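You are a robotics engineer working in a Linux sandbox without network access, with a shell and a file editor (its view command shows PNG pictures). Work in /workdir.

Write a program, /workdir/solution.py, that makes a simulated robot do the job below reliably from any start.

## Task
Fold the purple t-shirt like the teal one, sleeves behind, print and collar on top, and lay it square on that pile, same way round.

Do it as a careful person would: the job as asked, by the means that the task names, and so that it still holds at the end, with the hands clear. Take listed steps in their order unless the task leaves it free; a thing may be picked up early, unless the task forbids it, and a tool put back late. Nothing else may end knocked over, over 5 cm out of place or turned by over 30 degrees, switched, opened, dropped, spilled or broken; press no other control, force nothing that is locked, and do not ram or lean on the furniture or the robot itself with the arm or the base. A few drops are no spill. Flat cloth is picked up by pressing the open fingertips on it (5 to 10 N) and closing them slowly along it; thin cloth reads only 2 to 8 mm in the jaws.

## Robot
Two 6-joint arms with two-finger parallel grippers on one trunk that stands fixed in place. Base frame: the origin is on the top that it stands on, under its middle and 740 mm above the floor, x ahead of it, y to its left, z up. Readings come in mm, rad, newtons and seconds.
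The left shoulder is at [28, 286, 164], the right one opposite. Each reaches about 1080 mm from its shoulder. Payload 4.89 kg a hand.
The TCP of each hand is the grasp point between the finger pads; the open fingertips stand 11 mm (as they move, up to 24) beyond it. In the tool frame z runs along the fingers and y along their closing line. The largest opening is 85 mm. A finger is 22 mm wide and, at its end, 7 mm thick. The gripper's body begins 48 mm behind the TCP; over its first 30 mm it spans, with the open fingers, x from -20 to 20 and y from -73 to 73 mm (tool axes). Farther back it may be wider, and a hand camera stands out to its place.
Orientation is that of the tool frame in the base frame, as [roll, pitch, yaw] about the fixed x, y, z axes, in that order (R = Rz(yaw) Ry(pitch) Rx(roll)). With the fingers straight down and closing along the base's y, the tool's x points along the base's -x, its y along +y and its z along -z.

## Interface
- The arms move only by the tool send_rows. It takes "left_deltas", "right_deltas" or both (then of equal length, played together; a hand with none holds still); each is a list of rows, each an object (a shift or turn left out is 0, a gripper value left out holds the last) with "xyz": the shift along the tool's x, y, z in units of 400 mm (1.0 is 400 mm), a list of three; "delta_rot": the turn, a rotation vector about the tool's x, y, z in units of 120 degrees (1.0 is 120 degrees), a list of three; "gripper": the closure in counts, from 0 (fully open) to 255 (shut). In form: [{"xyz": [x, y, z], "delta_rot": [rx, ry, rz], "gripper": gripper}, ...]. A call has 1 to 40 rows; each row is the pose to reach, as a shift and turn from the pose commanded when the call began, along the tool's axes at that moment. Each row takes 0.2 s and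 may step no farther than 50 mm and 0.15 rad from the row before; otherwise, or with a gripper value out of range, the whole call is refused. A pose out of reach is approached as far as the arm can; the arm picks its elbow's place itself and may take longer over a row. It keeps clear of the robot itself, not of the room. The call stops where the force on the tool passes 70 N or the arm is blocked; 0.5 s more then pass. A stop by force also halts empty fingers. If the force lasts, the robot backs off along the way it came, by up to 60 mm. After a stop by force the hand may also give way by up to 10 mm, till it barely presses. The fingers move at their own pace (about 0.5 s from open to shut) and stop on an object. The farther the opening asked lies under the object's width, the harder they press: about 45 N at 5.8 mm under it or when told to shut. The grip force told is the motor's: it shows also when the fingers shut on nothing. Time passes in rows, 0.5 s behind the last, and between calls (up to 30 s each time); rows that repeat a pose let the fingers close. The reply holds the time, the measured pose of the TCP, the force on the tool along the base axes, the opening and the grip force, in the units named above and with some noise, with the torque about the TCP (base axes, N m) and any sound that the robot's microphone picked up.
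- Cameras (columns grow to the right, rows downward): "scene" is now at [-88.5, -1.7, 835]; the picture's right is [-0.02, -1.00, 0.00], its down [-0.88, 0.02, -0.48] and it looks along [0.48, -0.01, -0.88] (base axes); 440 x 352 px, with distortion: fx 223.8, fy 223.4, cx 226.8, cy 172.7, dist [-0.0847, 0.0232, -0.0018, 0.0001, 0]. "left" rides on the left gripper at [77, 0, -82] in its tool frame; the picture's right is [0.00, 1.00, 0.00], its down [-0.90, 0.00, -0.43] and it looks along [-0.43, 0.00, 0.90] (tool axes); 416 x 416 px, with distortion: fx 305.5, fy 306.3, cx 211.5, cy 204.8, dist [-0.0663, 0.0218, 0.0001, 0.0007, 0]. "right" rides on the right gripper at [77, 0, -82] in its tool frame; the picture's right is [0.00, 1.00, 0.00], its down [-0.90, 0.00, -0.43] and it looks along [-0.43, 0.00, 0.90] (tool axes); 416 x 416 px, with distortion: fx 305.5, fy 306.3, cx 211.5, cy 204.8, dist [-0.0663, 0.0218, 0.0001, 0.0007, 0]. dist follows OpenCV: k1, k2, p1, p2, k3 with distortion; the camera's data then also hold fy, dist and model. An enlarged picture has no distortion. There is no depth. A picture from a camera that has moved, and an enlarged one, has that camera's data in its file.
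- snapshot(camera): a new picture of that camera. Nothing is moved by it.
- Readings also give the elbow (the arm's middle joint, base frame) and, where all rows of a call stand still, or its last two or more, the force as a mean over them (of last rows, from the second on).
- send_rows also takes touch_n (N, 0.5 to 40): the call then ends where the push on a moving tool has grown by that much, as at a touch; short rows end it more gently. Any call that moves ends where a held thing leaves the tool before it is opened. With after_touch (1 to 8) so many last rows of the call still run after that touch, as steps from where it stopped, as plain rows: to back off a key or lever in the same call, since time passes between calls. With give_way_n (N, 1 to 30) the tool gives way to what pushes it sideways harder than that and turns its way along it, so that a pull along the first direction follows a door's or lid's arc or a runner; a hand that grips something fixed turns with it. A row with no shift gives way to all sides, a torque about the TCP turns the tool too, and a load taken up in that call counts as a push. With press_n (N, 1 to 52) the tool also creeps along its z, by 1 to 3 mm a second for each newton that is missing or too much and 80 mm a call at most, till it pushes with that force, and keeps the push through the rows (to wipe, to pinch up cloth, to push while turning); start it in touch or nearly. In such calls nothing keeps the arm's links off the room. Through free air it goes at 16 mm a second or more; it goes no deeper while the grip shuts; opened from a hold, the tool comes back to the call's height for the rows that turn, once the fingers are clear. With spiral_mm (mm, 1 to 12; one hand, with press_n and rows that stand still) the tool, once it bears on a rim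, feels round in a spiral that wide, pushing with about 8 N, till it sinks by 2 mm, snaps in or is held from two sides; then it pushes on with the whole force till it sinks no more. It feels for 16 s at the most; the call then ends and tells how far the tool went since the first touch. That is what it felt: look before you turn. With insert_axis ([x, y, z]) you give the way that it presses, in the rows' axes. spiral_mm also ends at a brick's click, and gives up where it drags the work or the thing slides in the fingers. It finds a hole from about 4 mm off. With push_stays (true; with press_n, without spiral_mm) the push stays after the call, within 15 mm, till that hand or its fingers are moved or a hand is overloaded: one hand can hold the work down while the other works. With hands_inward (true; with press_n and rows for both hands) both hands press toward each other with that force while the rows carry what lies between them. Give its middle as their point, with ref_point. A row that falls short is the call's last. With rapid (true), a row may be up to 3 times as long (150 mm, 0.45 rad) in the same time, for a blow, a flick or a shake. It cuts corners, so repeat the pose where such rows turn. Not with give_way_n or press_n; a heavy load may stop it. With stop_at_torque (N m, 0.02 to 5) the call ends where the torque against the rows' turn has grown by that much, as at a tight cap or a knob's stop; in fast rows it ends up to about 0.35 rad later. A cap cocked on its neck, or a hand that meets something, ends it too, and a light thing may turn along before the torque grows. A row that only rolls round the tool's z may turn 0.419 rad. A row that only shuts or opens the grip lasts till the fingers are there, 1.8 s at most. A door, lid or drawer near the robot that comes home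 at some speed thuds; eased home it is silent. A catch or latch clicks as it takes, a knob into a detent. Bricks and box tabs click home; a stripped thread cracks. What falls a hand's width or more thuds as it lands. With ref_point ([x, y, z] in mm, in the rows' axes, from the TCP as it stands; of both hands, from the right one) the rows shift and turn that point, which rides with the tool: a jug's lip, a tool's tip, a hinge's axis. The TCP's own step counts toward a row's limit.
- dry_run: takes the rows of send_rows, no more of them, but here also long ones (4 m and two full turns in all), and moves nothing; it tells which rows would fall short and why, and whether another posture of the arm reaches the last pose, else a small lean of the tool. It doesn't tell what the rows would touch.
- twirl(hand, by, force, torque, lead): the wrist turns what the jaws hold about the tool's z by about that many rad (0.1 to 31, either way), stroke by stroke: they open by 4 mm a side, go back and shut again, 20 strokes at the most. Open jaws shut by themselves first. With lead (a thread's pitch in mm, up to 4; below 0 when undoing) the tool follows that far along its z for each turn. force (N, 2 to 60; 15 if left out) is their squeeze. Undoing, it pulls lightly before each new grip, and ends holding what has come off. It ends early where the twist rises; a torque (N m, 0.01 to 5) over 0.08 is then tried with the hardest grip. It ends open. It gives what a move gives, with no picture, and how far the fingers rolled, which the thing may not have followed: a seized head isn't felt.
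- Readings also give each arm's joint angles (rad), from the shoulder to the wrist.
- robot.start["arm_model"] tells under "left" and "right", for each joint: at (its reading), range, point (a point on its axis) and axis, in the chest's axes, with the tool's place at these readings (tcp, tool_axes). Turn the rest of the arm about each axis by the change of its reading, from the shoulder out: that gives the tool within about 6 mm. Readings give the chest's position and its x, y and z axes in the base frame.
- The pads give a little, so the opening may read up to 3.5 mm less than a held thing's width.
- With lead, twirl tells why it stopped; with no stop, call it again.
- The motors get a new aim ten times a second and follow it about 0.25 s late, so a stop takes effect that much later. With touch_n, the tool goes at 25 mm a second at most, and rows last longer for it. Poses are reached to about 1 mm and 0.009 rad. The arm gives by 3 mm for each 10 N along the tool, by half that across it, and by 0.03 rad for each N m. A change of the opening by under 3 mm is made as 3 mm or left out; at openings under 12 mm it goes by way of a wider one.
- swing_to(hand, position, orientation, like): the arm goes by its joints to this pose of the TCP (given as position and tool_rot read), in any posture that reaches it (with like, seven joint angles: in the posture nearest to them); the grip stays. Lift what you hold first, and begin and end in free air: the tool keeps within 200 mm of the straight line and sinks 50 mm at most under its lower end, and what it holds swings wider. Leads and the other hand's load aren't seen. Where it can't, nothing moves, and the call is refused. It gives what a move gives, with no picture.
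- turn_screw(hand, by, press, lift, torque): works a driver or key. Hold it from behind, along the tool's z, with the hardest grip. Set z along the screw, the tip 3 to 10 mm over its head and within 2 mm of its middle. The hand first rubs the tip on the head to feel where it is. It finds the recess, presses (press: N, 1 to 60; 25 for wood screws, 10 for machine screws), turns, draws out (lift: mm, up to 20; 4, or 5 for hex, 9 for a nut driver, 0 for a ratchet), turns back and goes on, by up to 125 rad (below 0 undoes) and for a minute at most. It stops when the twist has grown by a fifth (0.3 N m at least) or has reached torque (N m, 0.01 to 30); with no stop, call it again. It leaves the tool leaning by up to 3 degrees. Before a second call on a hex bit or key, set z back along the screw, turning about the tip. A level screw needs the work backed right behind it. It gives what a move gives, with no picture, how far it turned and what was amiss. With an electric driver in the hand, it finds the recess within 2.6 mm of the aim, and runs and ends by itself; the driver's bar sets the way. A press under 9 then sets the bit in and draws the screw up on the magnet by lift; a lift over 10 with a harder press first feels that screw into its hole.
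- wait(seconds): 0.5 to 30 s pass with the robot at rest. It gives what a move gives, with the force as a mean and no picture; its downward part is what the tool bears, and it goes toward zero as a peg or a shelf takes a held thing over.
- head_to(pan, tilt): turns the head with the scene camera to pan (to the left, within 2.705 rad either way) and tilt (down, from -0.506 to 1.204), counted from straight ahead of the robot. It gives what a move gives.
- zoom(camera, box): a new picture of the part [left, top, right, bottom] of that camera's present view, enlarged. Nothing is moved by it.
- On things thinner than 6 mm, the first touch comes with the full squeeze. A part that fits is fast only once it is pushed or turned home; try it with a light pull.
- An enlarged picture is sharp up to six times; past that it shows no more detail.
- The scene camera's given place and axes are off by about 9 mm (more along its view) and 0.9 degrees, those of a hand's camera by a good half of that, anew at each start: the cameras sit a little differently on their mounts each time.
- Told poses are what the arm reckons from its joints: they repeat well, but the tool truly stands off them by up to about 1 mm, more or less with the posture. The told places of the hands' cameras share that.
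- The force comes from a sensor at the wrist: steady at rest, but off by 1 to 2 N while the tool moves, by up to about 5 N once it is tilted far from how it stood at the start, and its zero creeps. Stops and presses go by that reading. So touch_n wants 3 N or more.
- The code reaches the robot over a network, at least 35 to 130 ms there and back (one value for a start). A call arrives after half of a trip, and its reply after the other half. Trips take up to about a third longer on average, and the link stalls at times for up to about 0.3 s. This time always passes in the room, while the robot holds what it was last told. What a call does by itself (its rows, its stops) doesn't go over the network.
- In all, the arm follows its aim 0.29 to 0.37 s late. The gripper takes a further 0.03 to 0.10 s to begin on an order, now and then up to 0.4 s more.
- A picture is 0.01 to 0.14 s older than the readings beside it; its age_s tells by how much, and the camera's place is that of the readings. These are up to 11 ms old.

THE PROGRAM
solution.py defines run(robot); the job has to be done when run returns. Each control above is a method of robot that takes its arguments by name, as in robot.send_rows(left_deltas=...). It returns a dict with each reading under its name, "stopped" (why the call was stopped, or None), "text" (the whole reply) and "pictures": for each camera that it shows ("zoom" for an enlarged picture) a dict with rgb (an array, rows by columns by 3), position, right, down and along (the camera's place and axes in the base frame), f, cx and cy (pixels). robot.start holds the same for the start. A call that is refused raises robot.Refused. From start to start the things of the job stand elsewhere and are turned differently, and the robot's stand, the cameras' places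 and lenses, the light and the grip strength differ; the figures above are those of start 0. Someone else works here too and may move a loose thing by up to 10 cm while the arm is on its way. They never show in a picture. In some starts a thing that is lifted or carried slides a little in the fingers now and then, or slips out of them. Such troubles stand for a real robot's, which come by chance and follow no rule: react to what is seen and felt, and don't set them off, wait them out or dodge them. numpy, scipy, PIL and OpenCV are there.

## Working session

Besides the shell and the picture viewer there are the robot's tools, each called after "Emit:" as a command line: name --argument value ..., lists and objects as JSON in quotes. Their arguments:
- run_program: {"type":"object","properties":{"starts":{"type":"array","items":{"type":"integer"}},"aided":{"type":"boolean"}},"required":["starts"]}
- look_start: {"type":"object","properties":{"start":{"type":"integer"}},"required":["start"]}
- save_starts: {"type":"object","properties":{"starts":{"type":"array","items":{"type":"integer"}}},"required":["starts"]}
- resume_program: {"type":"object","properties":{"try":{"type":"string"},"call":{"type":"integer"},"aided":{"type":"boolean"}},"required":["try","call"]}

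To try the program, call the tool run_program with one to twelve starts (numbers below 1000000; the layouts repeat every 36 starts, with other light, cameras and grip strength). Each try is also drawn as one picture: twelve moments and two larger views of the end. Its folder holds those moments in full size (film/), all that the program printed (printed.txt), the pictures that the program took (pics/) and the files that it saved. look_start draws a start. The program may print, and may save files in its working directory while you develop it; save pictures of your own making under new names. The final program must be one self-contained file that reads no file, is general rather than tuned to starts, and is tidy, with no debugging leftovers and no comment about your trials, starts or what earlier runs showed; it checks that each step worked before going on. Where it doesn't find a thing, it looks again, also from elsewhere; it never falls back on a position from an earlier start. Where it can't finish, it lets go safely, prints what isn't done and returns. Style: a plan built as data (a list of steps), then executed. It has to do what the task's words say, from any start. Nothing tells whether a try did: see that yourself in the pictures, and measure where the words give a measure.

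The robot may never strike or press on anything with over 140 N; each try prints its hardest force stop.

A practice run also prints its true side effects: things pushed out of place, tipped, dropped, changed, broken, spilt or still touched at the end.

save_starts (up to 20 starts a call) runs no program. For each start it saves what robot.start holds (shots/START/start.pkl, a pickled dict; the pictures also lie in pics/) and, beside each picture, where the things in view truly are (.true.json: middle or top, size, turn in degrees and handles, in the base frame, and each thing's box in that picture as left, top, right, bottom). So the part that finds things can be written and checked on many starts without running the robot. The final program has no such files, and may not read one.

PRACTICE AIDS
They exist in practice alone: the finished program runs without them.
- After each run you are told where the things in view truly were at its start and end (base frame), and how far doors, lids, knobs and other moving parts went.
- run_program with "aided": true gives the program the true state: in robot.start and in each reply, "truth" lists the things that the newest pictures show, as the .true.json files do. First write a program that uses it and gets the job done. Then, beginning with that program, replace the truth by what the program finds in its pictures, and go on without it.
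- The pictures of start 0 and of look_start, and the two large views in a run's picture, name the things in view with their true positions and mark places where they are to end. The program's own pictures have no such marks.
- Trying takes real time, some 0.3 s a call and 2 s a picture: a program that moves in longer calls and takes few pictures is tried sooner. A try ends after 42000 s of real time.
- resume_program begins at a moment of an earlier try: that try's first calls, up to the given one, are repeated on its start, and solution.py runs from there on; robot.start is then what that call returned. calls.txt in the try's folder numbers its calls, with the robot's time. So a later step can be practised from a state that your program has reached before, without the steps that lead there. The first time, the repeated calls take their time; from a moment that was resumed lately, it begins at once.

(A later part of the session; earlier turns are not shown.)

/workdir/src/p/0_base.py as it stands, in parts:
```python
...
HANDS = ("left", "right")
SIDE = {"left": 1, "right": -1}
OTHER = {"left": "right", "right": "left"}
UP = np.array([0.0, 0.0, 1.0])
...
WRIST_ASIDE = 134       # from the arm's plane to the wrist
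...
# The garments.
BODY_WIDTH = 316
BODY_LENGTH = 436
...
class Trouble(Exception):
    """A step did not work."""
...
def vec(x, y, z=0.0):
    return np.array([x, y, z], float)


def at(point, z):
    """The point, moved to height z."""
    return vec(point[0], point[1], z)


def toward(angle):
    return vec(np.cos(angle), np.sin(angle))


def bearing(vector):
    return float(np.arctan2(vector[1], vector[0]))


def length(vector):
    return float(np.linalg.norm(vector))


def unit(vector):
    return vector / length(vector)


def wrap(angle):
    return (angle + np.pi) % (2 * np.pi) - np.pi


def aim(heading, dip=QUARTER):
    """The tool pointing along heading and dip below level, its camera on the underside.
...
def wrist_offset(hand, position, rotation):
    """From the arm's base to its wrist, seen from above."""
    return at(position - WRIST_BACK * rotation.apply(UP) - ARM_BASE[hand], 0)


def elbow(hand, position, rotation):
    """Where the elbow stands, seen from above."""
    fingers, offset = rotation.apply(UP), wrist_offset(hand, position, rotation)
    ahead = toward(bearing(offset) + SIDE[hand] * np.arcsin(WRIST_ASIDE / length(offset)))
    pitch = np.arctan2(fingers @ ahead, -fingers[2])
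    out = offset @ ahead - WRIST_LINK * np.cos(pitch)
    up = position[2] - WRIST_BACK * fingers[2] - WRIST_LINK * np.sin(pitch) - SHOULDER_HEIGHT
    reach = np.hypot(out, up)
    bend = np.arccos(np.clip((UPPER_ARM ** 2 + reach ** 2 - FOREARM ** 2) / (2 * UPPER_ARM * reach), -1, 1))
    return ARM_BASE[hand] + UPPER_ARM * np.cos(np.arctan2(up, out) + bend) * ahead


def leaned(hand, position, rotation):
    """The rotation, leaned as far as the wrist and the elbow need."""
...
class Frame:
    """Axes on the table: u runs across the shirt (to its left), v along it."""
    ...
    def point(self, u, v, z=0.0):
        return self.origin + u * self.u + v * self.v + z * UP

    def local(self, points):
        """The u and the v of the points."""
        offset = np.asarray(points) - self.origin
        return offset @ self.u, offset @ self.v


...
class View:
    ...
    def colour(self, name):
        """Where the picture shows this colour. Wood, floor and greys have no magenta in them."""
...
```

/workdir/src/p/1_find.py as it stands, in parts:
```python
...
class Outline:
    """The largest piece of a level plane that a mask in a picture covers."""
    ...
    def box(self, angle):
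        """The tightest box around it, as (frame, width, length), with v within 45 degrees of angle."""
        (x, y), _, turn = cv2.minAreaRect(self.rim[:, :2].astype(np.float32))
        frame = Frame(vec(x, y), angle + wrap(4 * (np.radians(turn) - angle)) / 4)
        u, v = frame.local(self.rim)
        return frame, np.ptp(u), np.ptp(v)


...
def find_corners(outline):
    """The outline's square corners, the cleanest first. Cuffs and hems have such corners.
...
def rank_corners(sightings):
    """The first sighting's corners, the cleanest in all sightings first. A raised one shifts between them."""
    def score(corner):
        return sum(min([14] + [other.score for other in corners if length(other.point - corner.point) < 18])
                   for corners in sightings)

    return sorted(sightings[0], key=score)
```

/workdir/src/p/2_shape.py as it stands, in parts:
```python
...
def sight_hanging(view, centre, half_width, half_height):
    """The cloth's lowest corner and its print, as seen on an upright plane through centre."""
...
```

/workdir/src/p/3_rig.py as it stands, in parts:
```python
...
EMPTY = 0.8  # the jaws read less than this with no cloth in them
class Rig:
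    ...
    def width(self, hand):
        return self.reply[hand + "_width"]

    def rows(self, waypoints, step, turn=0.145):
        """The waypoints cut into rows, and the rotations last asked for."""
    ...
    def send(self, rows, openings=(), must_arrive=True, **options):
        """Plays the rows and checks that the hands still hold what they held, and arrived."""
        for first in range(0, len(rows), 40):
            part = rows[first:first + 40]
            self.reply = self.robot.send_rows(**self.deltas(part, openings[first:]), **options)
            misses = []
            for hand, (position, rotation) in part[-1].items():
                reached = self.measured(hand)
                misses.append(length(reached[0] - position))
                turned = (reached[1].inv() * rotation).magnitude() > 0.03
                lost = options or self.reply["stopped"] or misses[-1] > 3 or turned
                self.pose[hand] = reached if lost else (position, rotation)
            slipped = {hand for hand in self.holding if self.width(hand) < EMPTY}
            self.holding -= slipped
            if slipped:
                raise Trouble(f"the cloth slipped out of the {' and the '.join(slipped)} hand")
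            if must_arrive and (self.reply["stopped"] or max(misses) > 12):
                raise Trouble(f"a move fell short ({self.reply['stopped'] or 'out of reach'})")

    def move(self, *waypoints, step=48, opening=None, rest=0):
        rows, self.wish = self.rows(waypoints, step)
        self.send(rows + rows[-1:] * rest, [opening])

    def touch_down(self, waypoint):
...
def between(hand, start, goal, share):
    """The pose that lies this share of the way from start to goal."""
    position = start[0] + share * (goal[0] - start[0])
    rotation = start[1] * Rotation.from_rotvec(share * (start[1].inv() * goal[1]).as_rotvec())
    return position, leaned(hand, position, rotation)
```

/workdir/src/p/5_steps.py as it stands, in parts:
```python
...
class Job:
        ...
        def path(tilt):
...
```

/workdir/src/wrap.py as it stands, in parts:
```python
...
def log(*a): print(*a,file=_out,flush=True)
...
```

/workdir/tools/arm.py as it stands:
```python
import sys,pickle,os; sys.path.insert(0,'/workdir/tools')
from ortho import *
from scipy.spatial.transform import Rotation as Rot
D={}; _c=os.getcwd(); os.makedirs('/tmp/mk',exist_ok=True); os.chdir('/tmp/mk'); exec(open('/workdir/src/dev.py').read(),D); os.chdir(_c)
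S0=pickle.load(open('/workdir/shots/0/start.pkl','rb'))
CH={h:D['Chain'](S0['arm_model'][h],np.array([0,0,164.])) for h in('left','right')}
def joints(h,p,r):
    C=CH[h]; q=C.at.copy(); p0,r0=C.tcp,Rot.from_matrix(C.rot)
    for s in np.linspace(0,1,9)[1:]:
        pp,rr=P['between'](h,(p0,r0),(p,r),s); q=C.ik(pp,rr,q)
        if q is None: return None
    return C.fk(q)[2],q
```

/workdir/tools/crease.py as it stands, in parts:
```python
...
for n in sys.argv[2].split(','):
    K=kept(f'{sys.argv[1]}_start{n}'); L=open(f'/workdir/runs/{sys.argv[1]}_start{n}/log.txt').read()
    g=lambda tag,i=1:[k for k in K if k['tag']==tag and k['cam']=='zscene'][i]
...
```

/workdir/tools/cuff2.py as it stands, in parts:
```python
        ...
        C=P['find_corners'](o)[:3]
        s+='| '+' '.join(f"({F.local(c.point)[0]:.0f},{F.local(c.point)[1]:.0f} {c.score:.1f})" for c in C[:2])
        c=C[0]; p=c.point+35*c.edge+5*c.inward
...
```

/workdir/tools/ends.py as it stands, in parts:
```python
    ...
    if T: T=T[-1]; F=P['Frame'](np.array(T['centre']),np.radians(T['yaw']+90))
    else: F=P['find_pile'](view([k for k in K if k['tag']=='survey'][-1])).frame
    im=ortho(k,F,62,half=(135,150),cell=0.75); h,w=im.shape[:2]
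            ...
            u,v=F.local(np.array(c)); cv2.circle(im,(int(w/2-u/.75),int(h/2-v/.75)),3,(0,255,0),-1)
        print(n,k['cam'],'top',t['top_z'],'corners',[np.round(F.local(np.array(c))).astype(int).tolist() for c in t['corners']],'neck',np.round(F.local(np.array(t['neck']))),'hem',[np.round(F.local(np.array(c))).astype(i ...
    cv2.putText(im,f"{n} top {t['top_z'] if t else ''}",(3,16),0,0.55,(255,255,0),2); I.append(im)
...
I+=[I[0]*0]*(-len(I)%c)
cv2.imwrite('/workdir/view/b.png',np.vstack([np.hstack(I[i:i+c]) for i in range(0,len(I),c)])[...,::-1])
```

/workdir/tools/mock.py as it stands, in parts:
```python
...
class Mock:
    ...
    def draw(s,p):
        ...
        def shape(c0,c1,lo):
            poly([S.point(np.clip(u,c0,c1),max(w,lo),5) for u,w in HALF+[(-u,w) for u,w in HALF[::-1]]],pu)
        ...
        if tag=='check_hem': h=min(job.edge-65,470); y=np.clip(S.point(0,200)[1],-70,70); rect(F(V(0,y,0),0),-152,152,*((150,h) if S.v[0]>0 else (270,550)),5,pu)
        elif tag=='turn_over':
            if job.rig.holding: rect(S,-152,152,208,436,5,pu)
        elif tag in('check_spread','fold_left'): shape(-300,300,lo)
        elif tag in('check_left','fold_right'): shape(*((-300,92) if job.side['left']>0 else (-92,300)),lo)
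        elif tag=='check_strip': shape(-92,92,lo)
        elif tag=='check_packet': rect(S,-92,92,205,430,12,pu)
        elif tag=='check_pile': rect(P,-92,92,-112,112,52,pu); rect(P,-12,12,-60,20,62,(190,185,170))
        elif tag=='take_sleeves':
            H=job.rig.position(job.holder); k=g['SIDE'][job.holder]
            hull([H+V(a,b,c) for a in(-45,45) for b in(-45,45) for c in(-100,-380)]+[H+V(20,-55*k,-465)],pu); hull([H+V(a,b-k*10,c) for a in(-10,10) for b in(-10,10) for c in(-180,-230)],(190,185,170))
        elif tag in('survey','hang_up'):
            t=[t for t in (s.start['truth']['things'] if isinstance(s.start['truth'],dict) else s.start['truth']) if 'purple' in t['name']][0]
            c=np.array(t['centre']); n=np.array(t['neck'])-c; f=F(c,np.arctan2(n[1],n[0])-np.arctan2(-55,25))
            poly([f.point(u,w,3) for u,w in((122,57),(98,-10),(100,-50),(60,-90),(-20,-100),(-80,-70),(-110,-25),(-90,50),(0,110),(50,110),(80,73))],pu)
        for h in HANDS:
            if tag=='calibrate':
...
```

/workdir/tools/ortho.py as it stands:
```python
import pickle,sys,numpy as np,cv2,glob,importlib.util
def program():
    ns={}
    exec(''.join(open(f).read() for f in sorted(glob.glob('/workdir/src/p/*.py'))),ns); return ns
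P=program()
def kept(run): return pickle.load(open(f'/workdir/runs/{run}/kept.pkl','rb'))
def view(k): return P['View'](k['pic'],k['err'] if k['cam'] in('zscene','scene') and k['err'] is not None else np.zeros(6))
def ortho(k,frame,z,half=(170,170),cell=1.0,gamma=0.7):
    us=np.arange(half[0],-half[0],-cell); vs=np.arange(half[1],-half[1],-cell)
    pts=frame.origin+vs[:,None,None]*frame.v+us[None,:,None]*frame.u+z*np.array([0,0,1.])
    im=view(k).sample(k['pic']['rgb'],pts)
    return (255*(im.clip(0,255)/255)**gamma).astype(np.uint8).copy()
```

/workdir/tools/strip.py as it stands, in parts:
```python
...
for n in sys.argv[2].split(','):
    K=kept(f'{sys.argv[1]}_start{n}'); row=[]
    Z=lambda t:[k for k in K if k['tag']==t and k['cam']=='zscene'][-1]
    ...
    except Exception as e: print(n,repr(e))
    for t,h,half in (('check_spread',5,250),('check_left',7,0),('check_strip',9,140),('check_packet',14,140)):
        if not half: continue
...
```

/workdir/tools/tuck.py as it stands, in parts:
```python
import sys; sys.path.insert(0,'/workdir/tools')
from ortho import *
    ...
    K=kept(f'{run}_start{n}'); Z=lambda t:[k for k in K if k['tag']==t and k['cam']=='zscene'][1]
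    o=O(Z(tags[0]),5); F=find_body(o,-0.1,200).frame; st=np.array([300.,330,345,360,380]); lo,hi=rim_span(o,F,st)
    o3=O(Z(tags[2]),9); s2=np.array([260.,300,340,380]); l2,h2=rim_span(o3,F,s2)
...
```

View /workdir/view/a.png

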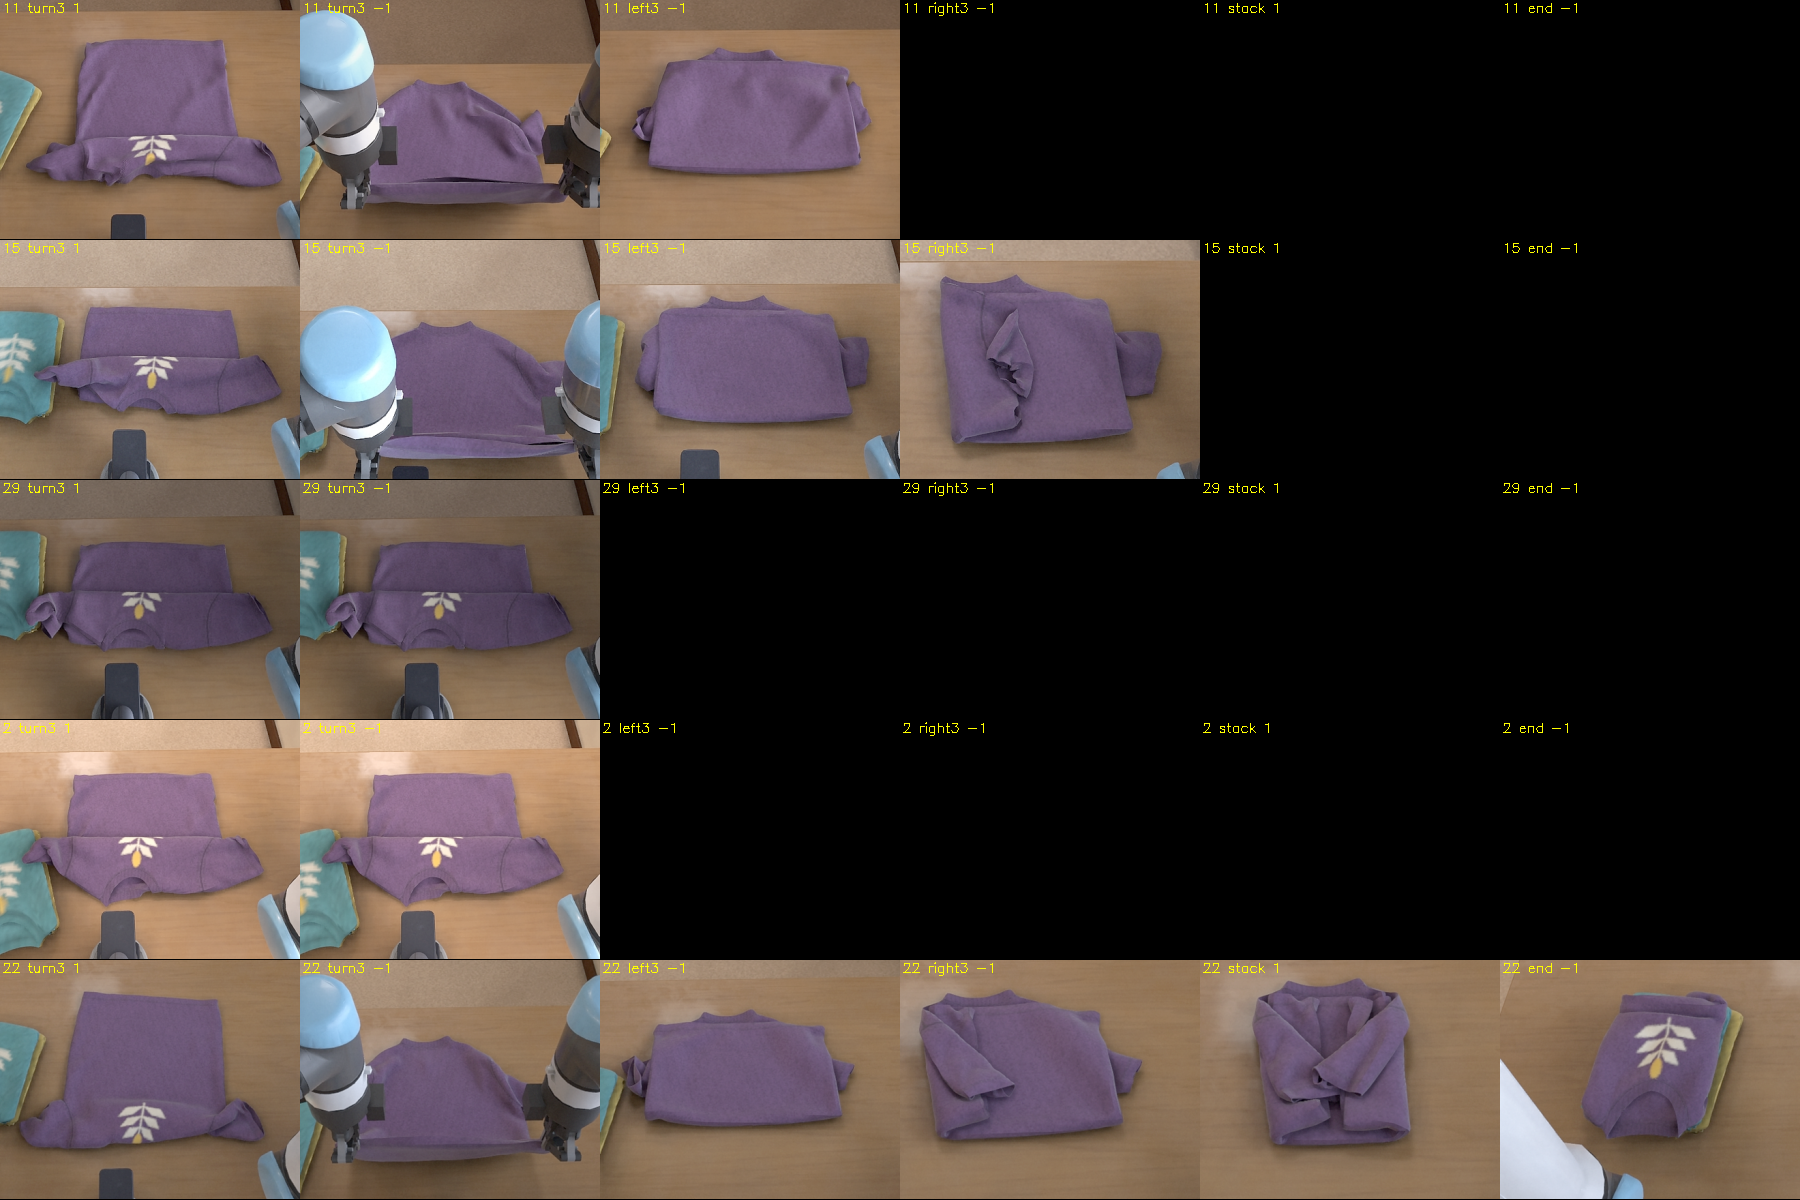

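```bash
cd /workdir && cat > tools/packs.py <<'E'
import sys; sys.path.insert(0,'/workdir/tools')
from ortho import *
# packs.py RUN starts: packet before stacking (mirrored, as if turned over) above the result
A=[];B=[]; c=0.95
for n in sys.argv[2].split(','):
    K=kept(f'{sys.argv[1]}_start{n}')
    L=[k for k in K if k['tag']=='check_packet']
    if not L: continue
    k=L[-1]; v=view(k); o=P['Outline'](v,v.colour('purple'),12,'s')
    ang=float([l for l in open(f'/workdir/runs/{sys.argv[1]}_start{n}/log.txt') if l.startswith('site')][-1].split()[-1])
    f,w,d=o.box(ang); u,vv=f.local(o.rim)
    e=(abs(u)<65)&(vv<0); sl,off=np.polyfit(u[e],vv[e],1)
    st=np.arange(-85,75,10.); lo,hi=P['rim_span'](o,f,st); ms,mo=np.polyfit(st,(lo+hi)/2,1)
    im=ortho(k,f,12,half=(125,140),cell=c)[:,::-1].copy(); h,ww=im.shape[:2]
    cv2.rectangle(im,(int(ww/2-94.5/c),int(h/2-114.5/c)),(int(ww/2+94.5/c),int(h/2+114.5/c)),(255,255,0),1)
    cv2.putText(im,f"{n} {w:.0f}x{d:.0f} skew {np.degrees(np.arctan(sl)+np.arctan(ms)):.1f}",(3,16),0,0.5,(255,255,0),1); A.append(im)
    k=K[-1]; T=[t for kk in K for name,t in kk['things'].items() if 'teal' in name]
    F=P['Frame'](np.array(T[-1]['centre']),np.radians(T[-1]['yaw']+90)) if T else P['find_pile'](view([k for k in K if k['tag']=='survey'][-1])).frame
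    im=ortho(k,F,58,half=(125,140),cell=c)
    cv2.rectangle(im,(int(ww/2-94.5/c),int(h/2-114.5/c)),(int(ww/2+94.5/c),int(h/2+114.5/c)),(255,255,0),1)
    t=k['truth']
    if t:
        C=np.array([F.local(np.array(q)) for q in t['corners']])
        for u,v in list(C)+[F.local(np.array(t['neck']))]: cv2.circle(im,(int(ww/2-u/c),int(h/2-v/c)),3,(0,255,0),-1)
        print(n,'u',C[:,0].min().round(),C[:,0].max().round(),'v',C[:,1].min().round(),'neck',np.round(F.local(np.array(t['neck']))),'top',t['top_z'],'hem',[np.round(F.local(np.array(q))).astype(int).tolist() for q in t['own_corners'][:2]])
    B.append(im)
m=int(sys.argv[3]) if len(sys.argv)>3 else 6
A+=[A[0]*0]*(-len(A)%m); B+=[B[0]*0]*(-len(B)%m)
cv2.imwrite('/workdir/view/b.png',np.vstack([np.hstack(X[i:i+m]) for i in range(0,len(A),m) for X in (A,B)])[...,::-1])
E
python3 tools/packs.py 015 0,1,3,5,6,9,14,20,26,30 5
```

```text
0 u -91.0 114.0 v -95.0 neck [ 11. 105.] top 83.0 hem [[73, 94], [-46, 94]]
1 u -86.0 83.0 v -99.0 neck [ 2. 97.] top 79.0 hem [[13, 97], [-45, 106]]
3 u -92.0 107.0 v -96.0 neck [ -0. 109.] top 83.0 hem [[71, 110], [-49, 109]]
5 u -90.0 98.0 v -101.0 neck [ 20. 101.] top 80.0 hem [[56, 95], [-27, 89]]
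6 u -106.0 95.0 v -109.0 neck [-10.  92.] top 78.0 hem [[59, 107], [-77, 97]]
9 u -82.0 95.0 v -109.0 neck [17. 86.] top 82.0 hem [[32, 74], [-14, 73]]
14 u -87.0 96.0 v -109.0 neck [ 5. 73.] top 80.0 hem [[31, 97], [-37, 103]]
20 u -88.0 90.0 v -96.0 neck [ 14. 104.] top 88.0 hem [[44, 109], [-45, 75]]
26 u -89.0 99.0 v -103.0 neck [-14. 105.] top 82.0 hem [[17, 88], [-48, 96]]
30 u -93.0 104.0 v -119.0 neck [18. 87.] top 80.0 hem [[36, 84], [-20, 86]]
```

View /workdir/view/b.png

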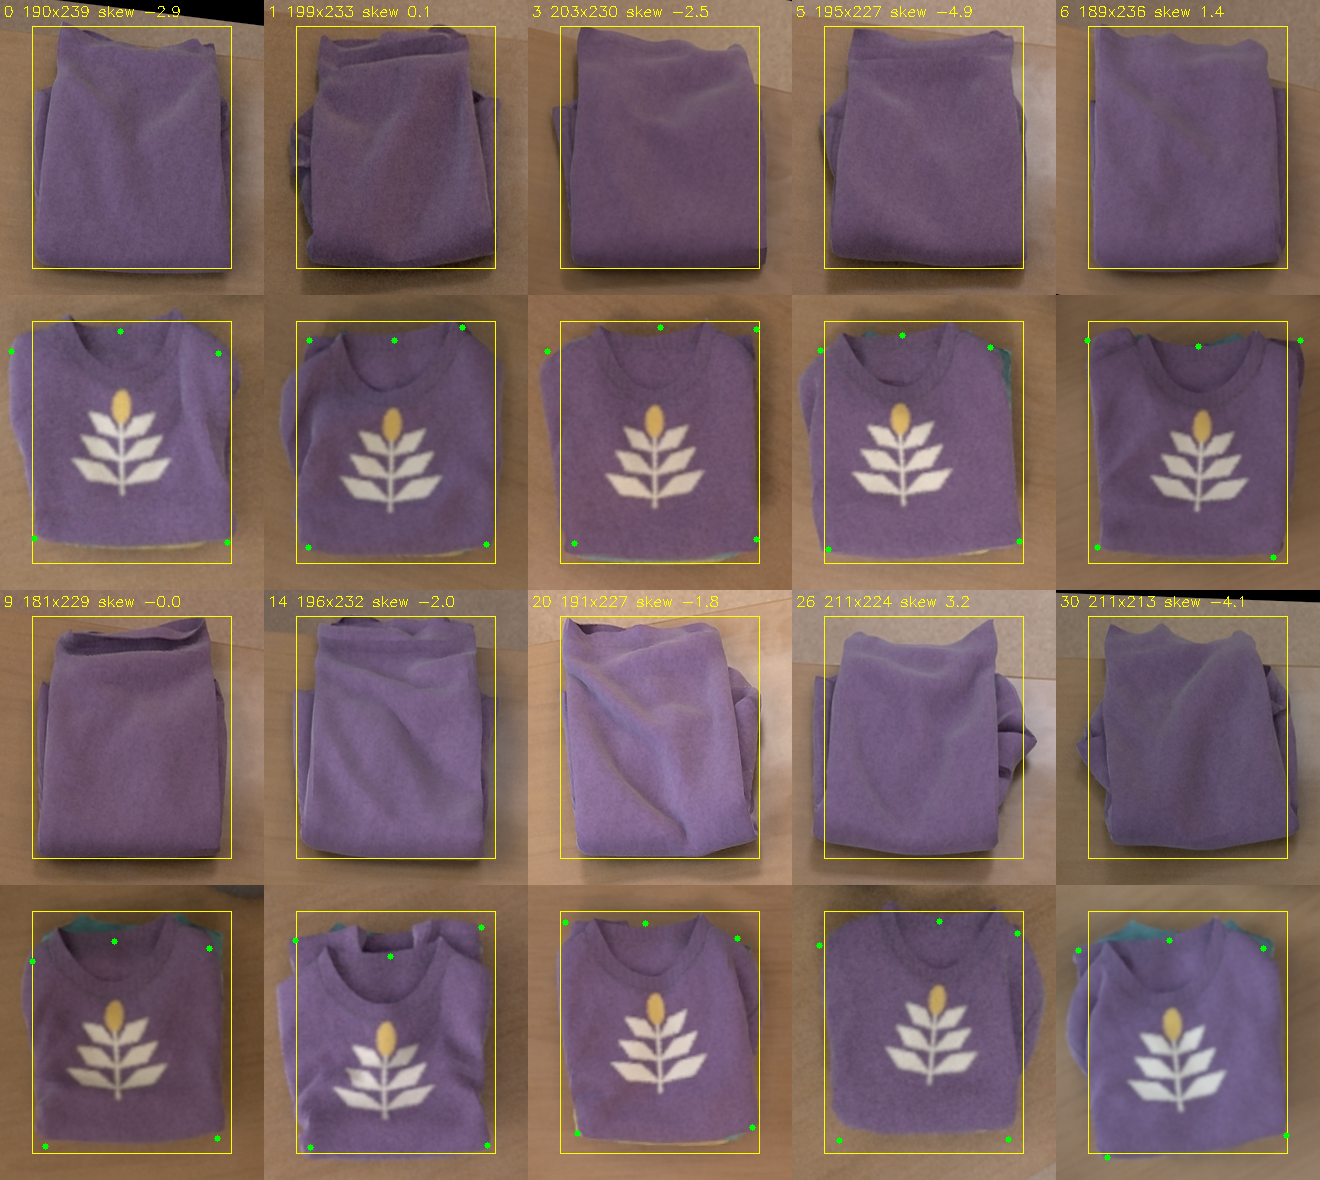

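```bash
cd /workdir && cat tools/strip.py; python3 tools/strip.py 015 0,1,5,26,30,14
```

```text
import sys; sys.path.insert(0,'/workdir/tools')
from ortho import *
globals().update({k:v for k,v in P.items() if not k.startswith('__')})
def O(k,h):
    V=view(k); return Outline(V,V.colour('purple'),h,'p')
rows=[]
for n in sys.argv[2].split(','):
    K=kept(f'{sys.argv[1]}_start{n}'); row=[]
    Z=lambda t:[k for k in K if k['tag']==t and k['cam']=='zscene'][-1]
    try:
        o=O(Z('check_spread'),5); a=np.pi if n in('18','21') else -0.1; F=find_body(o,a,200).frame
        print(n,'cuffs',[np.round(find_cuff(o,F,s)) for s in (1,-1)])
        st=np.array([20.,100,180,220,260,300,340,380])
        o=O(Z('check_strip'),9); lo,hi=rim_span(o,F,st); print('   strip L',hi.round(),'R',lo.round())
    except Exception as e: print(n,repr(e))
    for t,h,half in (('check_spread',5,250),('check_left',7,0),('check_strip',9,140),('check_packet',14,140)):
        if not half: continue
        try: im=ortho(Z(t),Frame(F.point(0,225),F.angle),h,half=(half,245),cell=1.2)
        except Exception: im=np.zeros((409,len(np.arange(half,-half,-1.2)),3),np.uint8)
        w=im.shape[1]
        for u in (-93,93): cv2.line(im,(int(w/2+u/1.2),0),(int(w/2+u/1.2),409),(255,255,0),1)
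        cv2.putText(im,n,(3,16),0,0.6,(255,255,0),2); row.append(im)
    rows.append(np.hstack(row))
rows+=[rows[0]*0]*(len(rows)%2)
cv2.imwrite('/workdir/view/a.png',np.vstack([np.hstack(rows[i:i+2]) for i in range(0,min(len(rows),6),2)])[...,::-1])
0 cuffs [array([172., 293.]), array([-219.,  306.])]
   strip L [ 77.  89.  99.  99.  99. 100.  98.  99.] R [-78. -84. -83. -84. -83. -85. -88. -86.]
1 cuffs [array([209., 316.]), array([-189.,  296.])]
   strip L [81. 83. 88. 89. 90. 90. 91. 93.] R [-68. -74. -81. -83. -84. -87. -97. -97.]
5 cuffs [array([176., 301.]), array([-200.,  296.])]
   strip L [ 78.  88.  95.  97.  95.  96. 100.  95.] R [-76. -79. -83. -83. -83. -80. -86. -87.]
26 cuffs [array([166., 289.]), array([-176.,  319.])]
   strip L [ 76.  87.  90.  87.  88.  98. 110. 104.] R [-75. -79. -79. -84. -83. -86. -92. -92.]
30 cuffs [array([191., 293.]), array([-170.,  295.])]
   strip L [82. 88. 89. 92. 91. 91. 94. 91.] R [ -63.  -75.  -81.  -83.  -83.  -88. -108.  -87.]
14 cuffs [array([215., 289.]), array([-171.,  316.])]
   strip L [82. 87. 88. 87. 85. 85. 84. 92.] R [-73. -75. -82. -84. -87. -92. -96. -98.]
```

View /workdir/view/a.png

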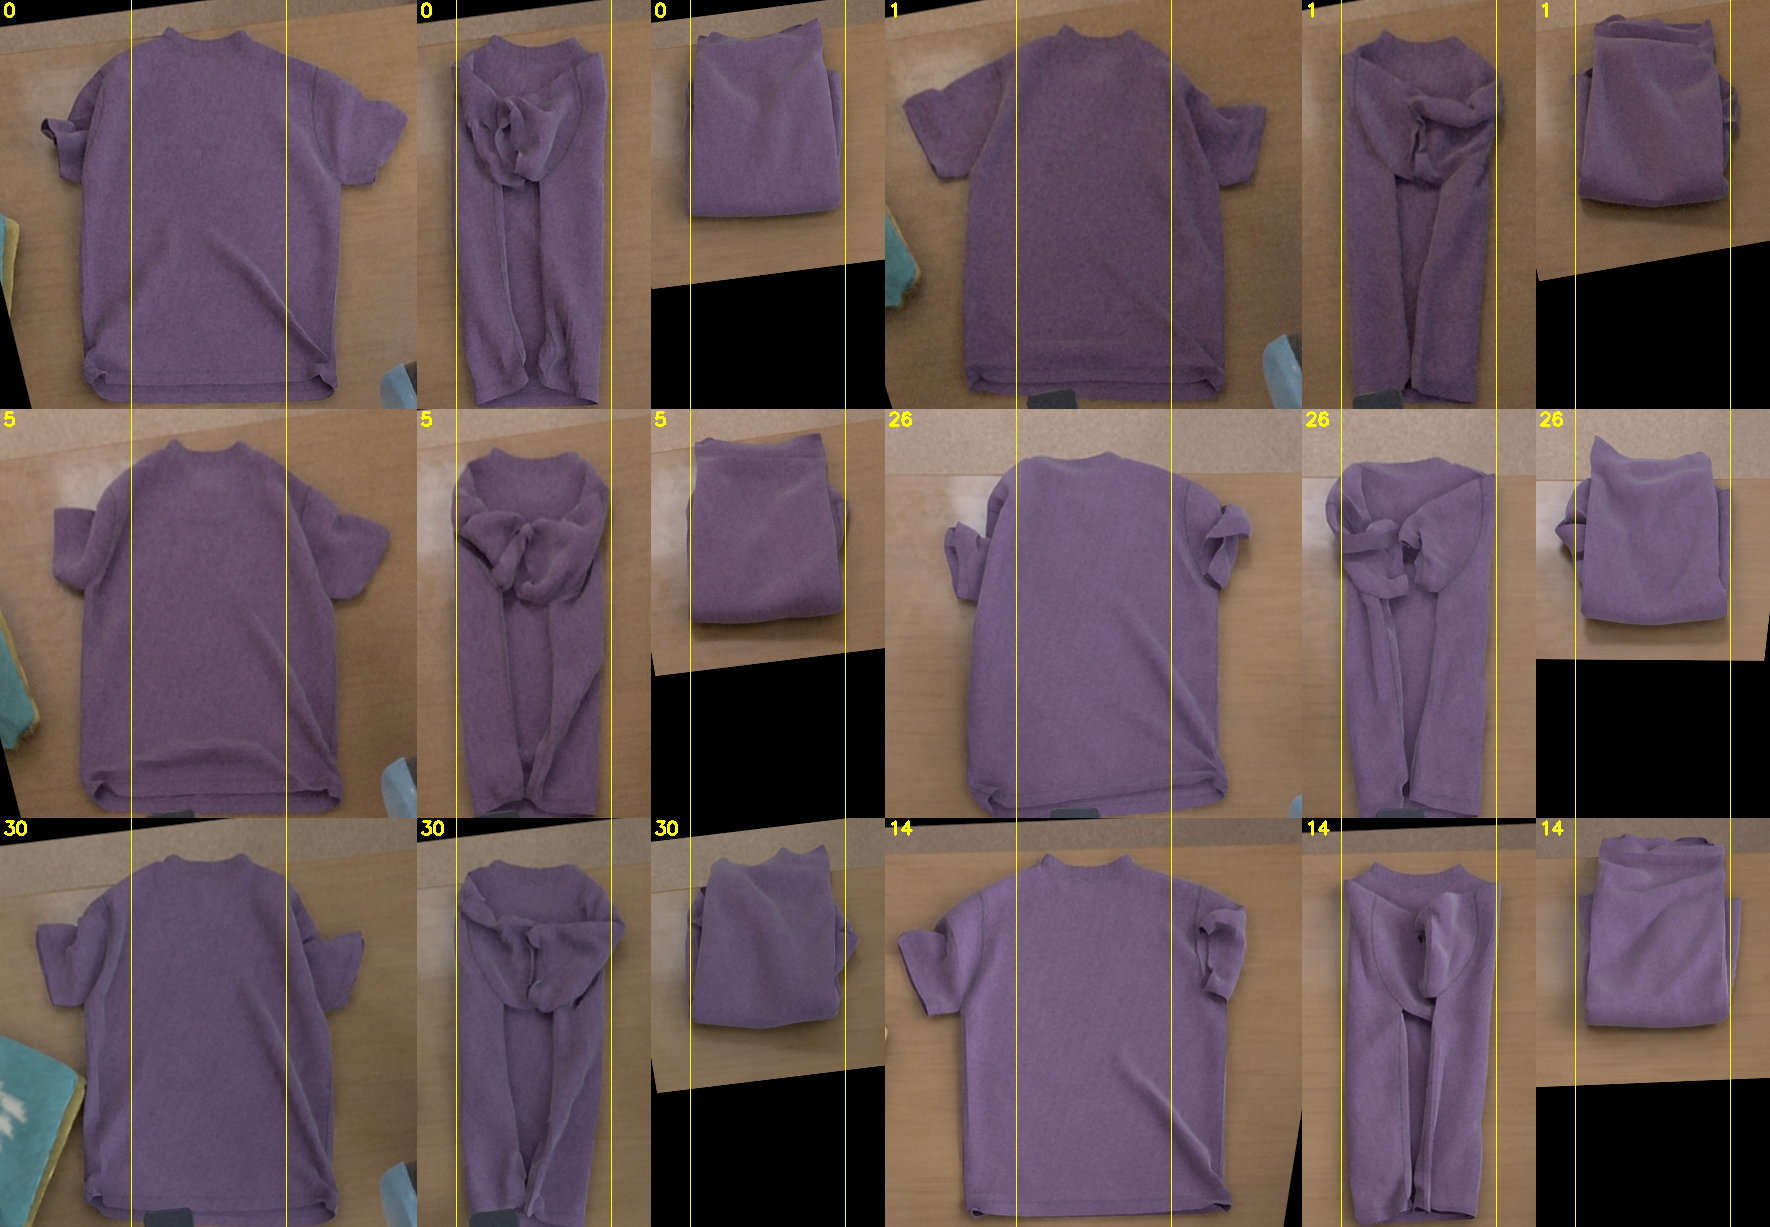

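```bash
cd /workdir && python3 - <<'E'
import sys; sys.path.insert(0,'tools')
from ortho import *
globals().update({k:v for k,v in P.items() if not k.startswith('__')})
I=[]
for n in (18,21):
    K=kept(f'015_start{n}'); H=[k for k in K if k['tag']=='hang_up'][1:4]; S=[]
    for k in H:
        V=view(k); o=Outline(V,V.colour('purple'),3,'p'); S.append(find_corners(o))
        F=Frame(vec(130,140),0); im=ortho(k,F,3,half=(170,150),cell=0.8)
        for c in S[-1]:
            u,v=F.local(c.point); p=(int((170-u)/.8),int((150-v)/.8)); cv2.circle(im,p,3,(0,255,0),-1); cv2.putText(im,f'{c.score:.1f}',p,0,0.5,(255,255,0),1)
        I.append(im)
    for c in rank_corners(S): print(n,c.point.round(),round(c.score,1),(c.point+38*c.edge+6*c.inward).round(),round(bearing(c.inward),2))
    for k in K:
        if k['tag']=='take_sleeves' and k['cam'] in HANDS:
            s=sight_hanging(view(k),k['cmd'][OTHER[k['cam']]][0]-350*UP,200,250); print('   ',k['cam'],k['t'],s.print_area,round(620-s.print_height,0),s.lowest.round())
cv2.imwrite('view/a.png',np.vstack([np.hstack(I[:3]),np.hstack(I[3:])])[...,::-1])
E
```

```text
18 [80. 36.  0.] 8.0 [115.  51.   0.] 1.84
18 [216. 108.   0.] 11.1 [189.  80.   0.] 2.53
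18 [ 30. 162.   0.] 15.2 [ 26. 123.   0.] -0.25
18 [ 96. 248.   0.] 11.8 [134. 253.   0.] -1.3
18 [180.  56.   0.] 10.2 [197.  91.   0.] 2.53
18 [228. 168.   0.] 18.2 [207. 200.   0.] -2.72
18 [ 69. 157.   0.] 19.0 [ 96. 184.   0.] 2.2
18 [118. 202.   0.] 33.8 [ 88. 179.   0.] 2.37
    right 39.5 0.0 nan [432.  64. 119.]
    right 41.4 0.0 nan [398.  77. 110.]
    right 43.2 0.0 nan [360.  50. 104.]
    right 50.9 0.0 nan [322.  59. 153.]
    right 52.7 0.0 nan [335.  42. 159.]
    right 54.5 0.0 nan [402. 103. 162.]
21 [80. 42.  0.] 9.2 [60. 74.  0.] 0.7
21 [111. 256.   0.] 12.3 [149. 256.   0.] -1.42
21 [224. 109.   0.] 9.5 [196.  82.   0.] 2.51
21 [182.  55.   0.] 10.6 [201.  88.   0.] 2.44
21 [238. 166.   0.] 17.4 [215. 197.   0.] -2.65
21 [ 40. 168.   0.] 16.6 [ 35. 129.   0.] -0.3
21 [ 78. 160.   0.] 20.1 [106. 187.   0.] 2.18
    right 38.6 0.0 nan [333.  57. 136.]
    right 40.4 0.0 nan [323.  35. 148.]
    right 42.2 504.0 207.0 [347.  29. 160.]
    right 48.5 0.0 nan [323.  58. 152.]
    right 50.3 0.0 nan [350.  50. 162.]
    right 52.1 0.0 nan [370.  62. 165.]
    right 60.6 1707.75 307.0 [430.  62. 140.]
    right 62.4 2652.75 301.0 [416.  85. 125.]
    right 64.2 2477.25 301.0 [386.  83. 116.]
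    right 66.0 0.0 nan [384.  79. 146.]
    left 83.5 0.0 nan [398. -62. 145.]
    left 85.3 0.0 nan [353. -52. 142.]
    left 87.1 0.0 nan [333. -11. 149.]
    left 94.6 0.0 nan [377. -61. 152.]
    left 96.4 0.0 nan [383. -67. 148.]
    left 98.3 0.0 nan [372. -64. 144.]
```

View /workdir/view/a.png

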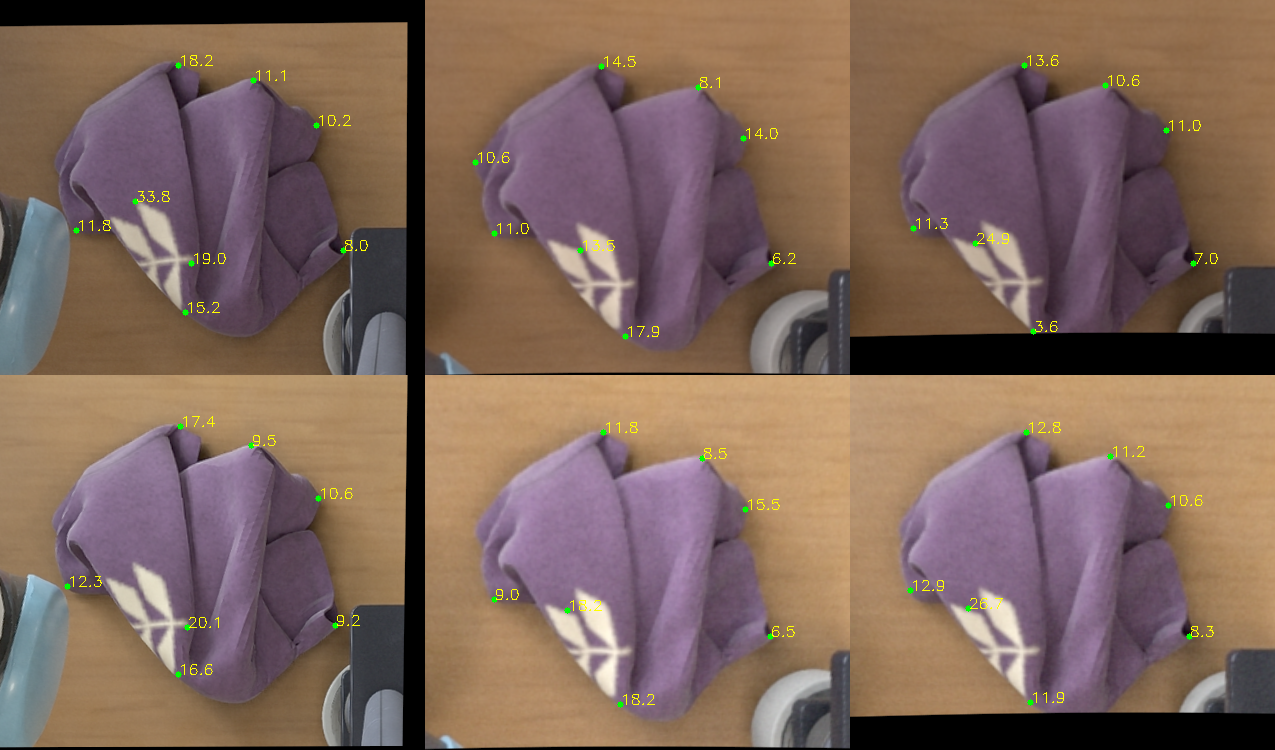

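```bash
cd /workdir && cp -r src/p src/p_old2 && python3 - <<'E'
import re
def sub(f,a,b,n=1):
    p='src/p/'+f; s=open(p).read(); assert s.count(a)>=1,(f,a[:60]); open(p,'w').write(s.replace(a,b) if n==0 else s.replace(a,b,n))
# ---- base
sub('0_base.py','BODY_WIDTH = 316','BODY_WIDTH = 312')
sub('0_base.py','''def elbow(hand, position, rotation):
    """Where the elbow stands, seen from above."""
    fingers, offset = rotation.apply(UP), wrist_offset(hand, position, rotation)
    ahead = toward(bearing(offset) + SIDE[hand] * np.arcsin(WRIST_ASIDE / length(offset)))
''','''def arm_way(hand, position, rotation):
    """The level way along the upright plane that the arm bends in."""
    offset = wrist_offset(hand, position, rotation)
    return toward(bearing(offset) + SIDE[hand] * np.arcsin(min(WRIST_ASIDE / length(offset), 1)))


def wrist_roll(hand, position, rotation):
    """The angle of the arm's last joint, which cannot pass half a turn."""
    link = np.cross(rotation.apply(UP), np.cross(UP, arm_way(hand, position, rotation)))
    return bearing(-rotation.inv().apply(link))


def elbow(hand, position, rotation):
    """Where the elbow stands, seen from above."""
    fingers, offset = rotation.apply(UP), wrist_offset(hand, position, rotation)
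    ahead = arm_way(hand, position, rotation)
''')
sub('3_rig.py','''    """The pose that lies this share of the way from start to goal."""
    position = start[0] + share * (goal[0] - start[0])
    rotation = start[1] * Rotation.from_rotvec(share * (start[1].inv() * goal[1]).as_rotvec())
    return position, leaned(hand, position, rotation)''','''    """The pose that lies this share of the way from start to goal, the way round that the wrist can turn."""
    position = start[0] + share * (goal[0] - start[0])
    turn = (start[1].inv() * goal[1]).as_rotvec()
    roll = wrist_roll(hand, *goal) - wrist_roll(hand, *start)
    if abs(turn[2] - roll) > np.pi and length(turn) > 0.1:
        turn -= 2 * np.pi * unit(turn)
    return position, leaned(hand, position, start[1] * Rotation.from_rotvec(share * turn))''')
sub('3_rig.py','''            slipped = {hand for hand in self.holding if self.width(hand) < EMPTY}
            self.holding -= slipped
            if slipped:
                raise Trouble(f"the cloth slipped out of the {' and the '.join(slipped)} hand")
            if must_arrive and (self.reply["stopped"] or max(misses) > 12):
                raise Trouble(f"a move fell short ({self.reply['stopped'] or 'out of reach'})")
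''','''            slipped = {hand for hand in self.holding if self.width(hand) < EMPTY}
            self.holding -= slipped
            if slipped:
                raise Trouble(f"the cloth slipped out of the {' and the '.join(slipped)} hand")
            if must_arrive and (self.reply["stopped"] or max(misses) > 12):
                raise Trouble(f"a move fell short ({self.reply['stopped'] or 'out of reach'})")
''')
sub('3_rig.py','''        rows, self.wish = self.rows(waypoints, step)
        self.send(rows + rows[-1:] * rest, [opening])
''','''        rows, wish = self.rows(waypoints, step)
        try:
            self.send(rows + rows[-1:] * rest, [opening])
        except Trouble:
            wish = {hand: self.pose[hand][1] for hand in HANDS}
            raise
        finally:
            self.wish = wish
''')
# ---- corners
sub('1_find.py','''    def score(corner):
        return sum(min([14] + [other.score for other in corners if length(other.point - corner.point) < 18])
                   for corners in sightings)

    return sorted(sightings[0], key=score)''','''    ranked = []
    for corner in sightings[0]:
        same = [other for corners in sightings for other in corners if length(other.point - corner.point) < 17]
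        score = sum(min(other.score - 14, 0) for other in same)
        ranked.append(min(same, key=lambda other: other.score)._replace(point=corner.point, score=score))
    return sorted(ranked, key=lambda corner: corner.score)
''')
E
cat tools/chk.py; python3 - <<'E'
import sys; sys.path.insert(0,'/workdir/tools')
from arm import *
globals().update({k:v for k,v in P.items() if not k.startswith('__')})
for h in HANDS:
    for p,r in ((vec(370,60*SIDE[h],620),aim(1.0)),(vec(370,60*SIDE[h],620),aim(-2.0)),(vec(376,160*SIDE[h],312),aim(-1.6*SIDE[h],0.55)),(vec(176,160*SIDE[h],30),aim(0.6*SIDE[h],1.9))):
        print(h,joints(h,p,r)[1][6].round(2),round(wrist_roll(h,p,r),2))
    p=vec(370,60*SIDE[h],620); a,b=aim(0),aim(0.3); print('turn z',(a.inv()*b).as_rotvec().round(2),wrist_roll(h,p,b)-wrist_roll(h,p,a))
E
```

```text
import sys; sys.path.insert(0,'/workdir/tools')
from ortho import *
globals().update({k:v for k,v in P.items() if not k.startswith('__')})
def O(k,h):
    V=view(k); return Outline(V,V.colour('purple'),h,'p')
for n in (0,9,20,3,12,5,1):
    K=kept(f'014_start{n}'); Z=lambda t,i=1:[k for k in K if k['tag']==t and k['cam']=='zscene'][i]
    try:
        o=O(Z('turn_over'),5); b=find_body(o,np.pi,70); print(n,'hem',round(length(b.corners[1]-b.corners[-1])),'print',print_mask(o.view,o.middle).sum(),end=' | ')
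        o=O(Z('fold_left'),5); b=find_body(o,-0.1,200); w=b.edges[1]-b.edges[-1]; print('spread',w.min().round(),w.max().round(),print_mask(o.view,o.middle).sum(),end=' | ')
        o=O(Z('fold_right'),5); b=find_body(o,-0.1,200,(-1,)); print('left',b.edges[1].min().round(),b.frame.local(o.rim)[0].max().round(),end=' | ')
        o=O(Z('fold_hem'),8); b=find_body(o,-0.1,330); w=b.edges[1]-b.edges[-1]; print('strip',w.min().round(),np.ptp(b.frame.local(o.rim)[0]).round(),end=' | ')
        o=O(Z('stack'),12); f,w,d=o.box(-0.1); g=find_fold(o,-0.1); print('packet',round(w),round(d),round(g.angle-f.angle,3),np.round(f.local(g.origin)),end=' | ')
        o=O(K[-1],62); pile=find_pile(view([k for k in K if k['tag']=='survey'][-1])); u,v=pile.frame.local(o.rim); print('pile',(np.array([u.max(),-u.min(),v.max(),-v.min()])-[93,93,114,114]).round(),print_mask(o.view,o.middle).sum())
    except Exception as e: print(repr(e))Traceback (most recent call last):
  File "<stdin>", line 6, in <module>
IndexError: index 6 is out of bounds for axis 0 with size 6
```

```bash
cd /workdir && python3 - <<'E'
import sys; sys.path.insert(0,'/workdir/tools')
from arm import *
globals().update({k:v for k,v in P.items() if not k.startswith('__')})
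for h in HANDS:
    for p,r in ((vec(370,60*SIDE[h],620),aim(1.0)),(vec(370,60*SIDE[h],620),aim(-2.0)),(vec(376,160*SIDE[h],312),aim(-1.6*SIDE[h],0.55)),(vec(176,160*SIDE[h],30),aim(0.6*SIDE[h],1.9))):
        print(h,joints(h,p,r)[1][-1].round(2),round(wrist_roll(h,p,r),2))
    p=vec(370,60*SIDE[h],620); a,b=aim(0),aim(0.3); print('turn z',(a.inv()*b).as_rotvec().round(2),wrist_roll(h,p,b)-wrist_roll(h,p,a))
# cuff choice on all kept runs
import glob,os
for d in sorted(glob.glob('/workdir/runs/01[345]_start*')):
    K=kept(os.path.basename(d)); H=[k for k in K if k['tag']=='hang_up']
    Hs=[k for k in H if k['cam']=='zscene'][1:2]+[k for k in H if k['cam'] in HANDS][:2]
    if len(Hs)<3: continue
    S=[]
    for k in Hs:
        V=view(k); S.append(find_corners(Outline(V,V.colour('purple'),3,'p')))
    R=rank_corners(S); c=R[0]; t=Hs[0]['truth']; ce=np.array(t['centre']); n=np.array(t['neck'])-ce
    th=np.arctan2(n[1],n[0])-np.arctan2(-55,25); T=Rotation.from_euler('z',th)
    print(os.path.basename(d)[4:],T.inv().apply(at(c.point+38*c.edge+6*c.inward-ce,0))[:2].round(),round(wrap(bearing(c.inward)-th),2),round(c.score),round(R[1].score),end=' | ')
E
```

```text
left 1.57 1.57
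left 4.86 -1.43
left 4.2 -2.08
left 0.95 0.95
turn z [ 0.   0.  -0.3] 0.30000000000000016
right -0.43 0.43
right -3.71 -2.57
right 4.2 2.08
right 0.95 -0.95
turn z [ 0.   0.  -0.3] 0.3Traceback (most recent call last):
  File "<stdin>", line 11, in <module>
  File "/workdir/tools/ortho.py", line 6, in kept
    def kept(run): return pickle.load(open(f'/workdir/runs/{run}/kept.pkl','rb'))
                                      ~~~~^^^^^^^^^^^^^^^^^^^^^^^^^^^^^^^^^^^^^^
FileNotFoundError: [Errno 2] No such file or directory: '/workdir/runs/013_start0/kept.pkl'
```

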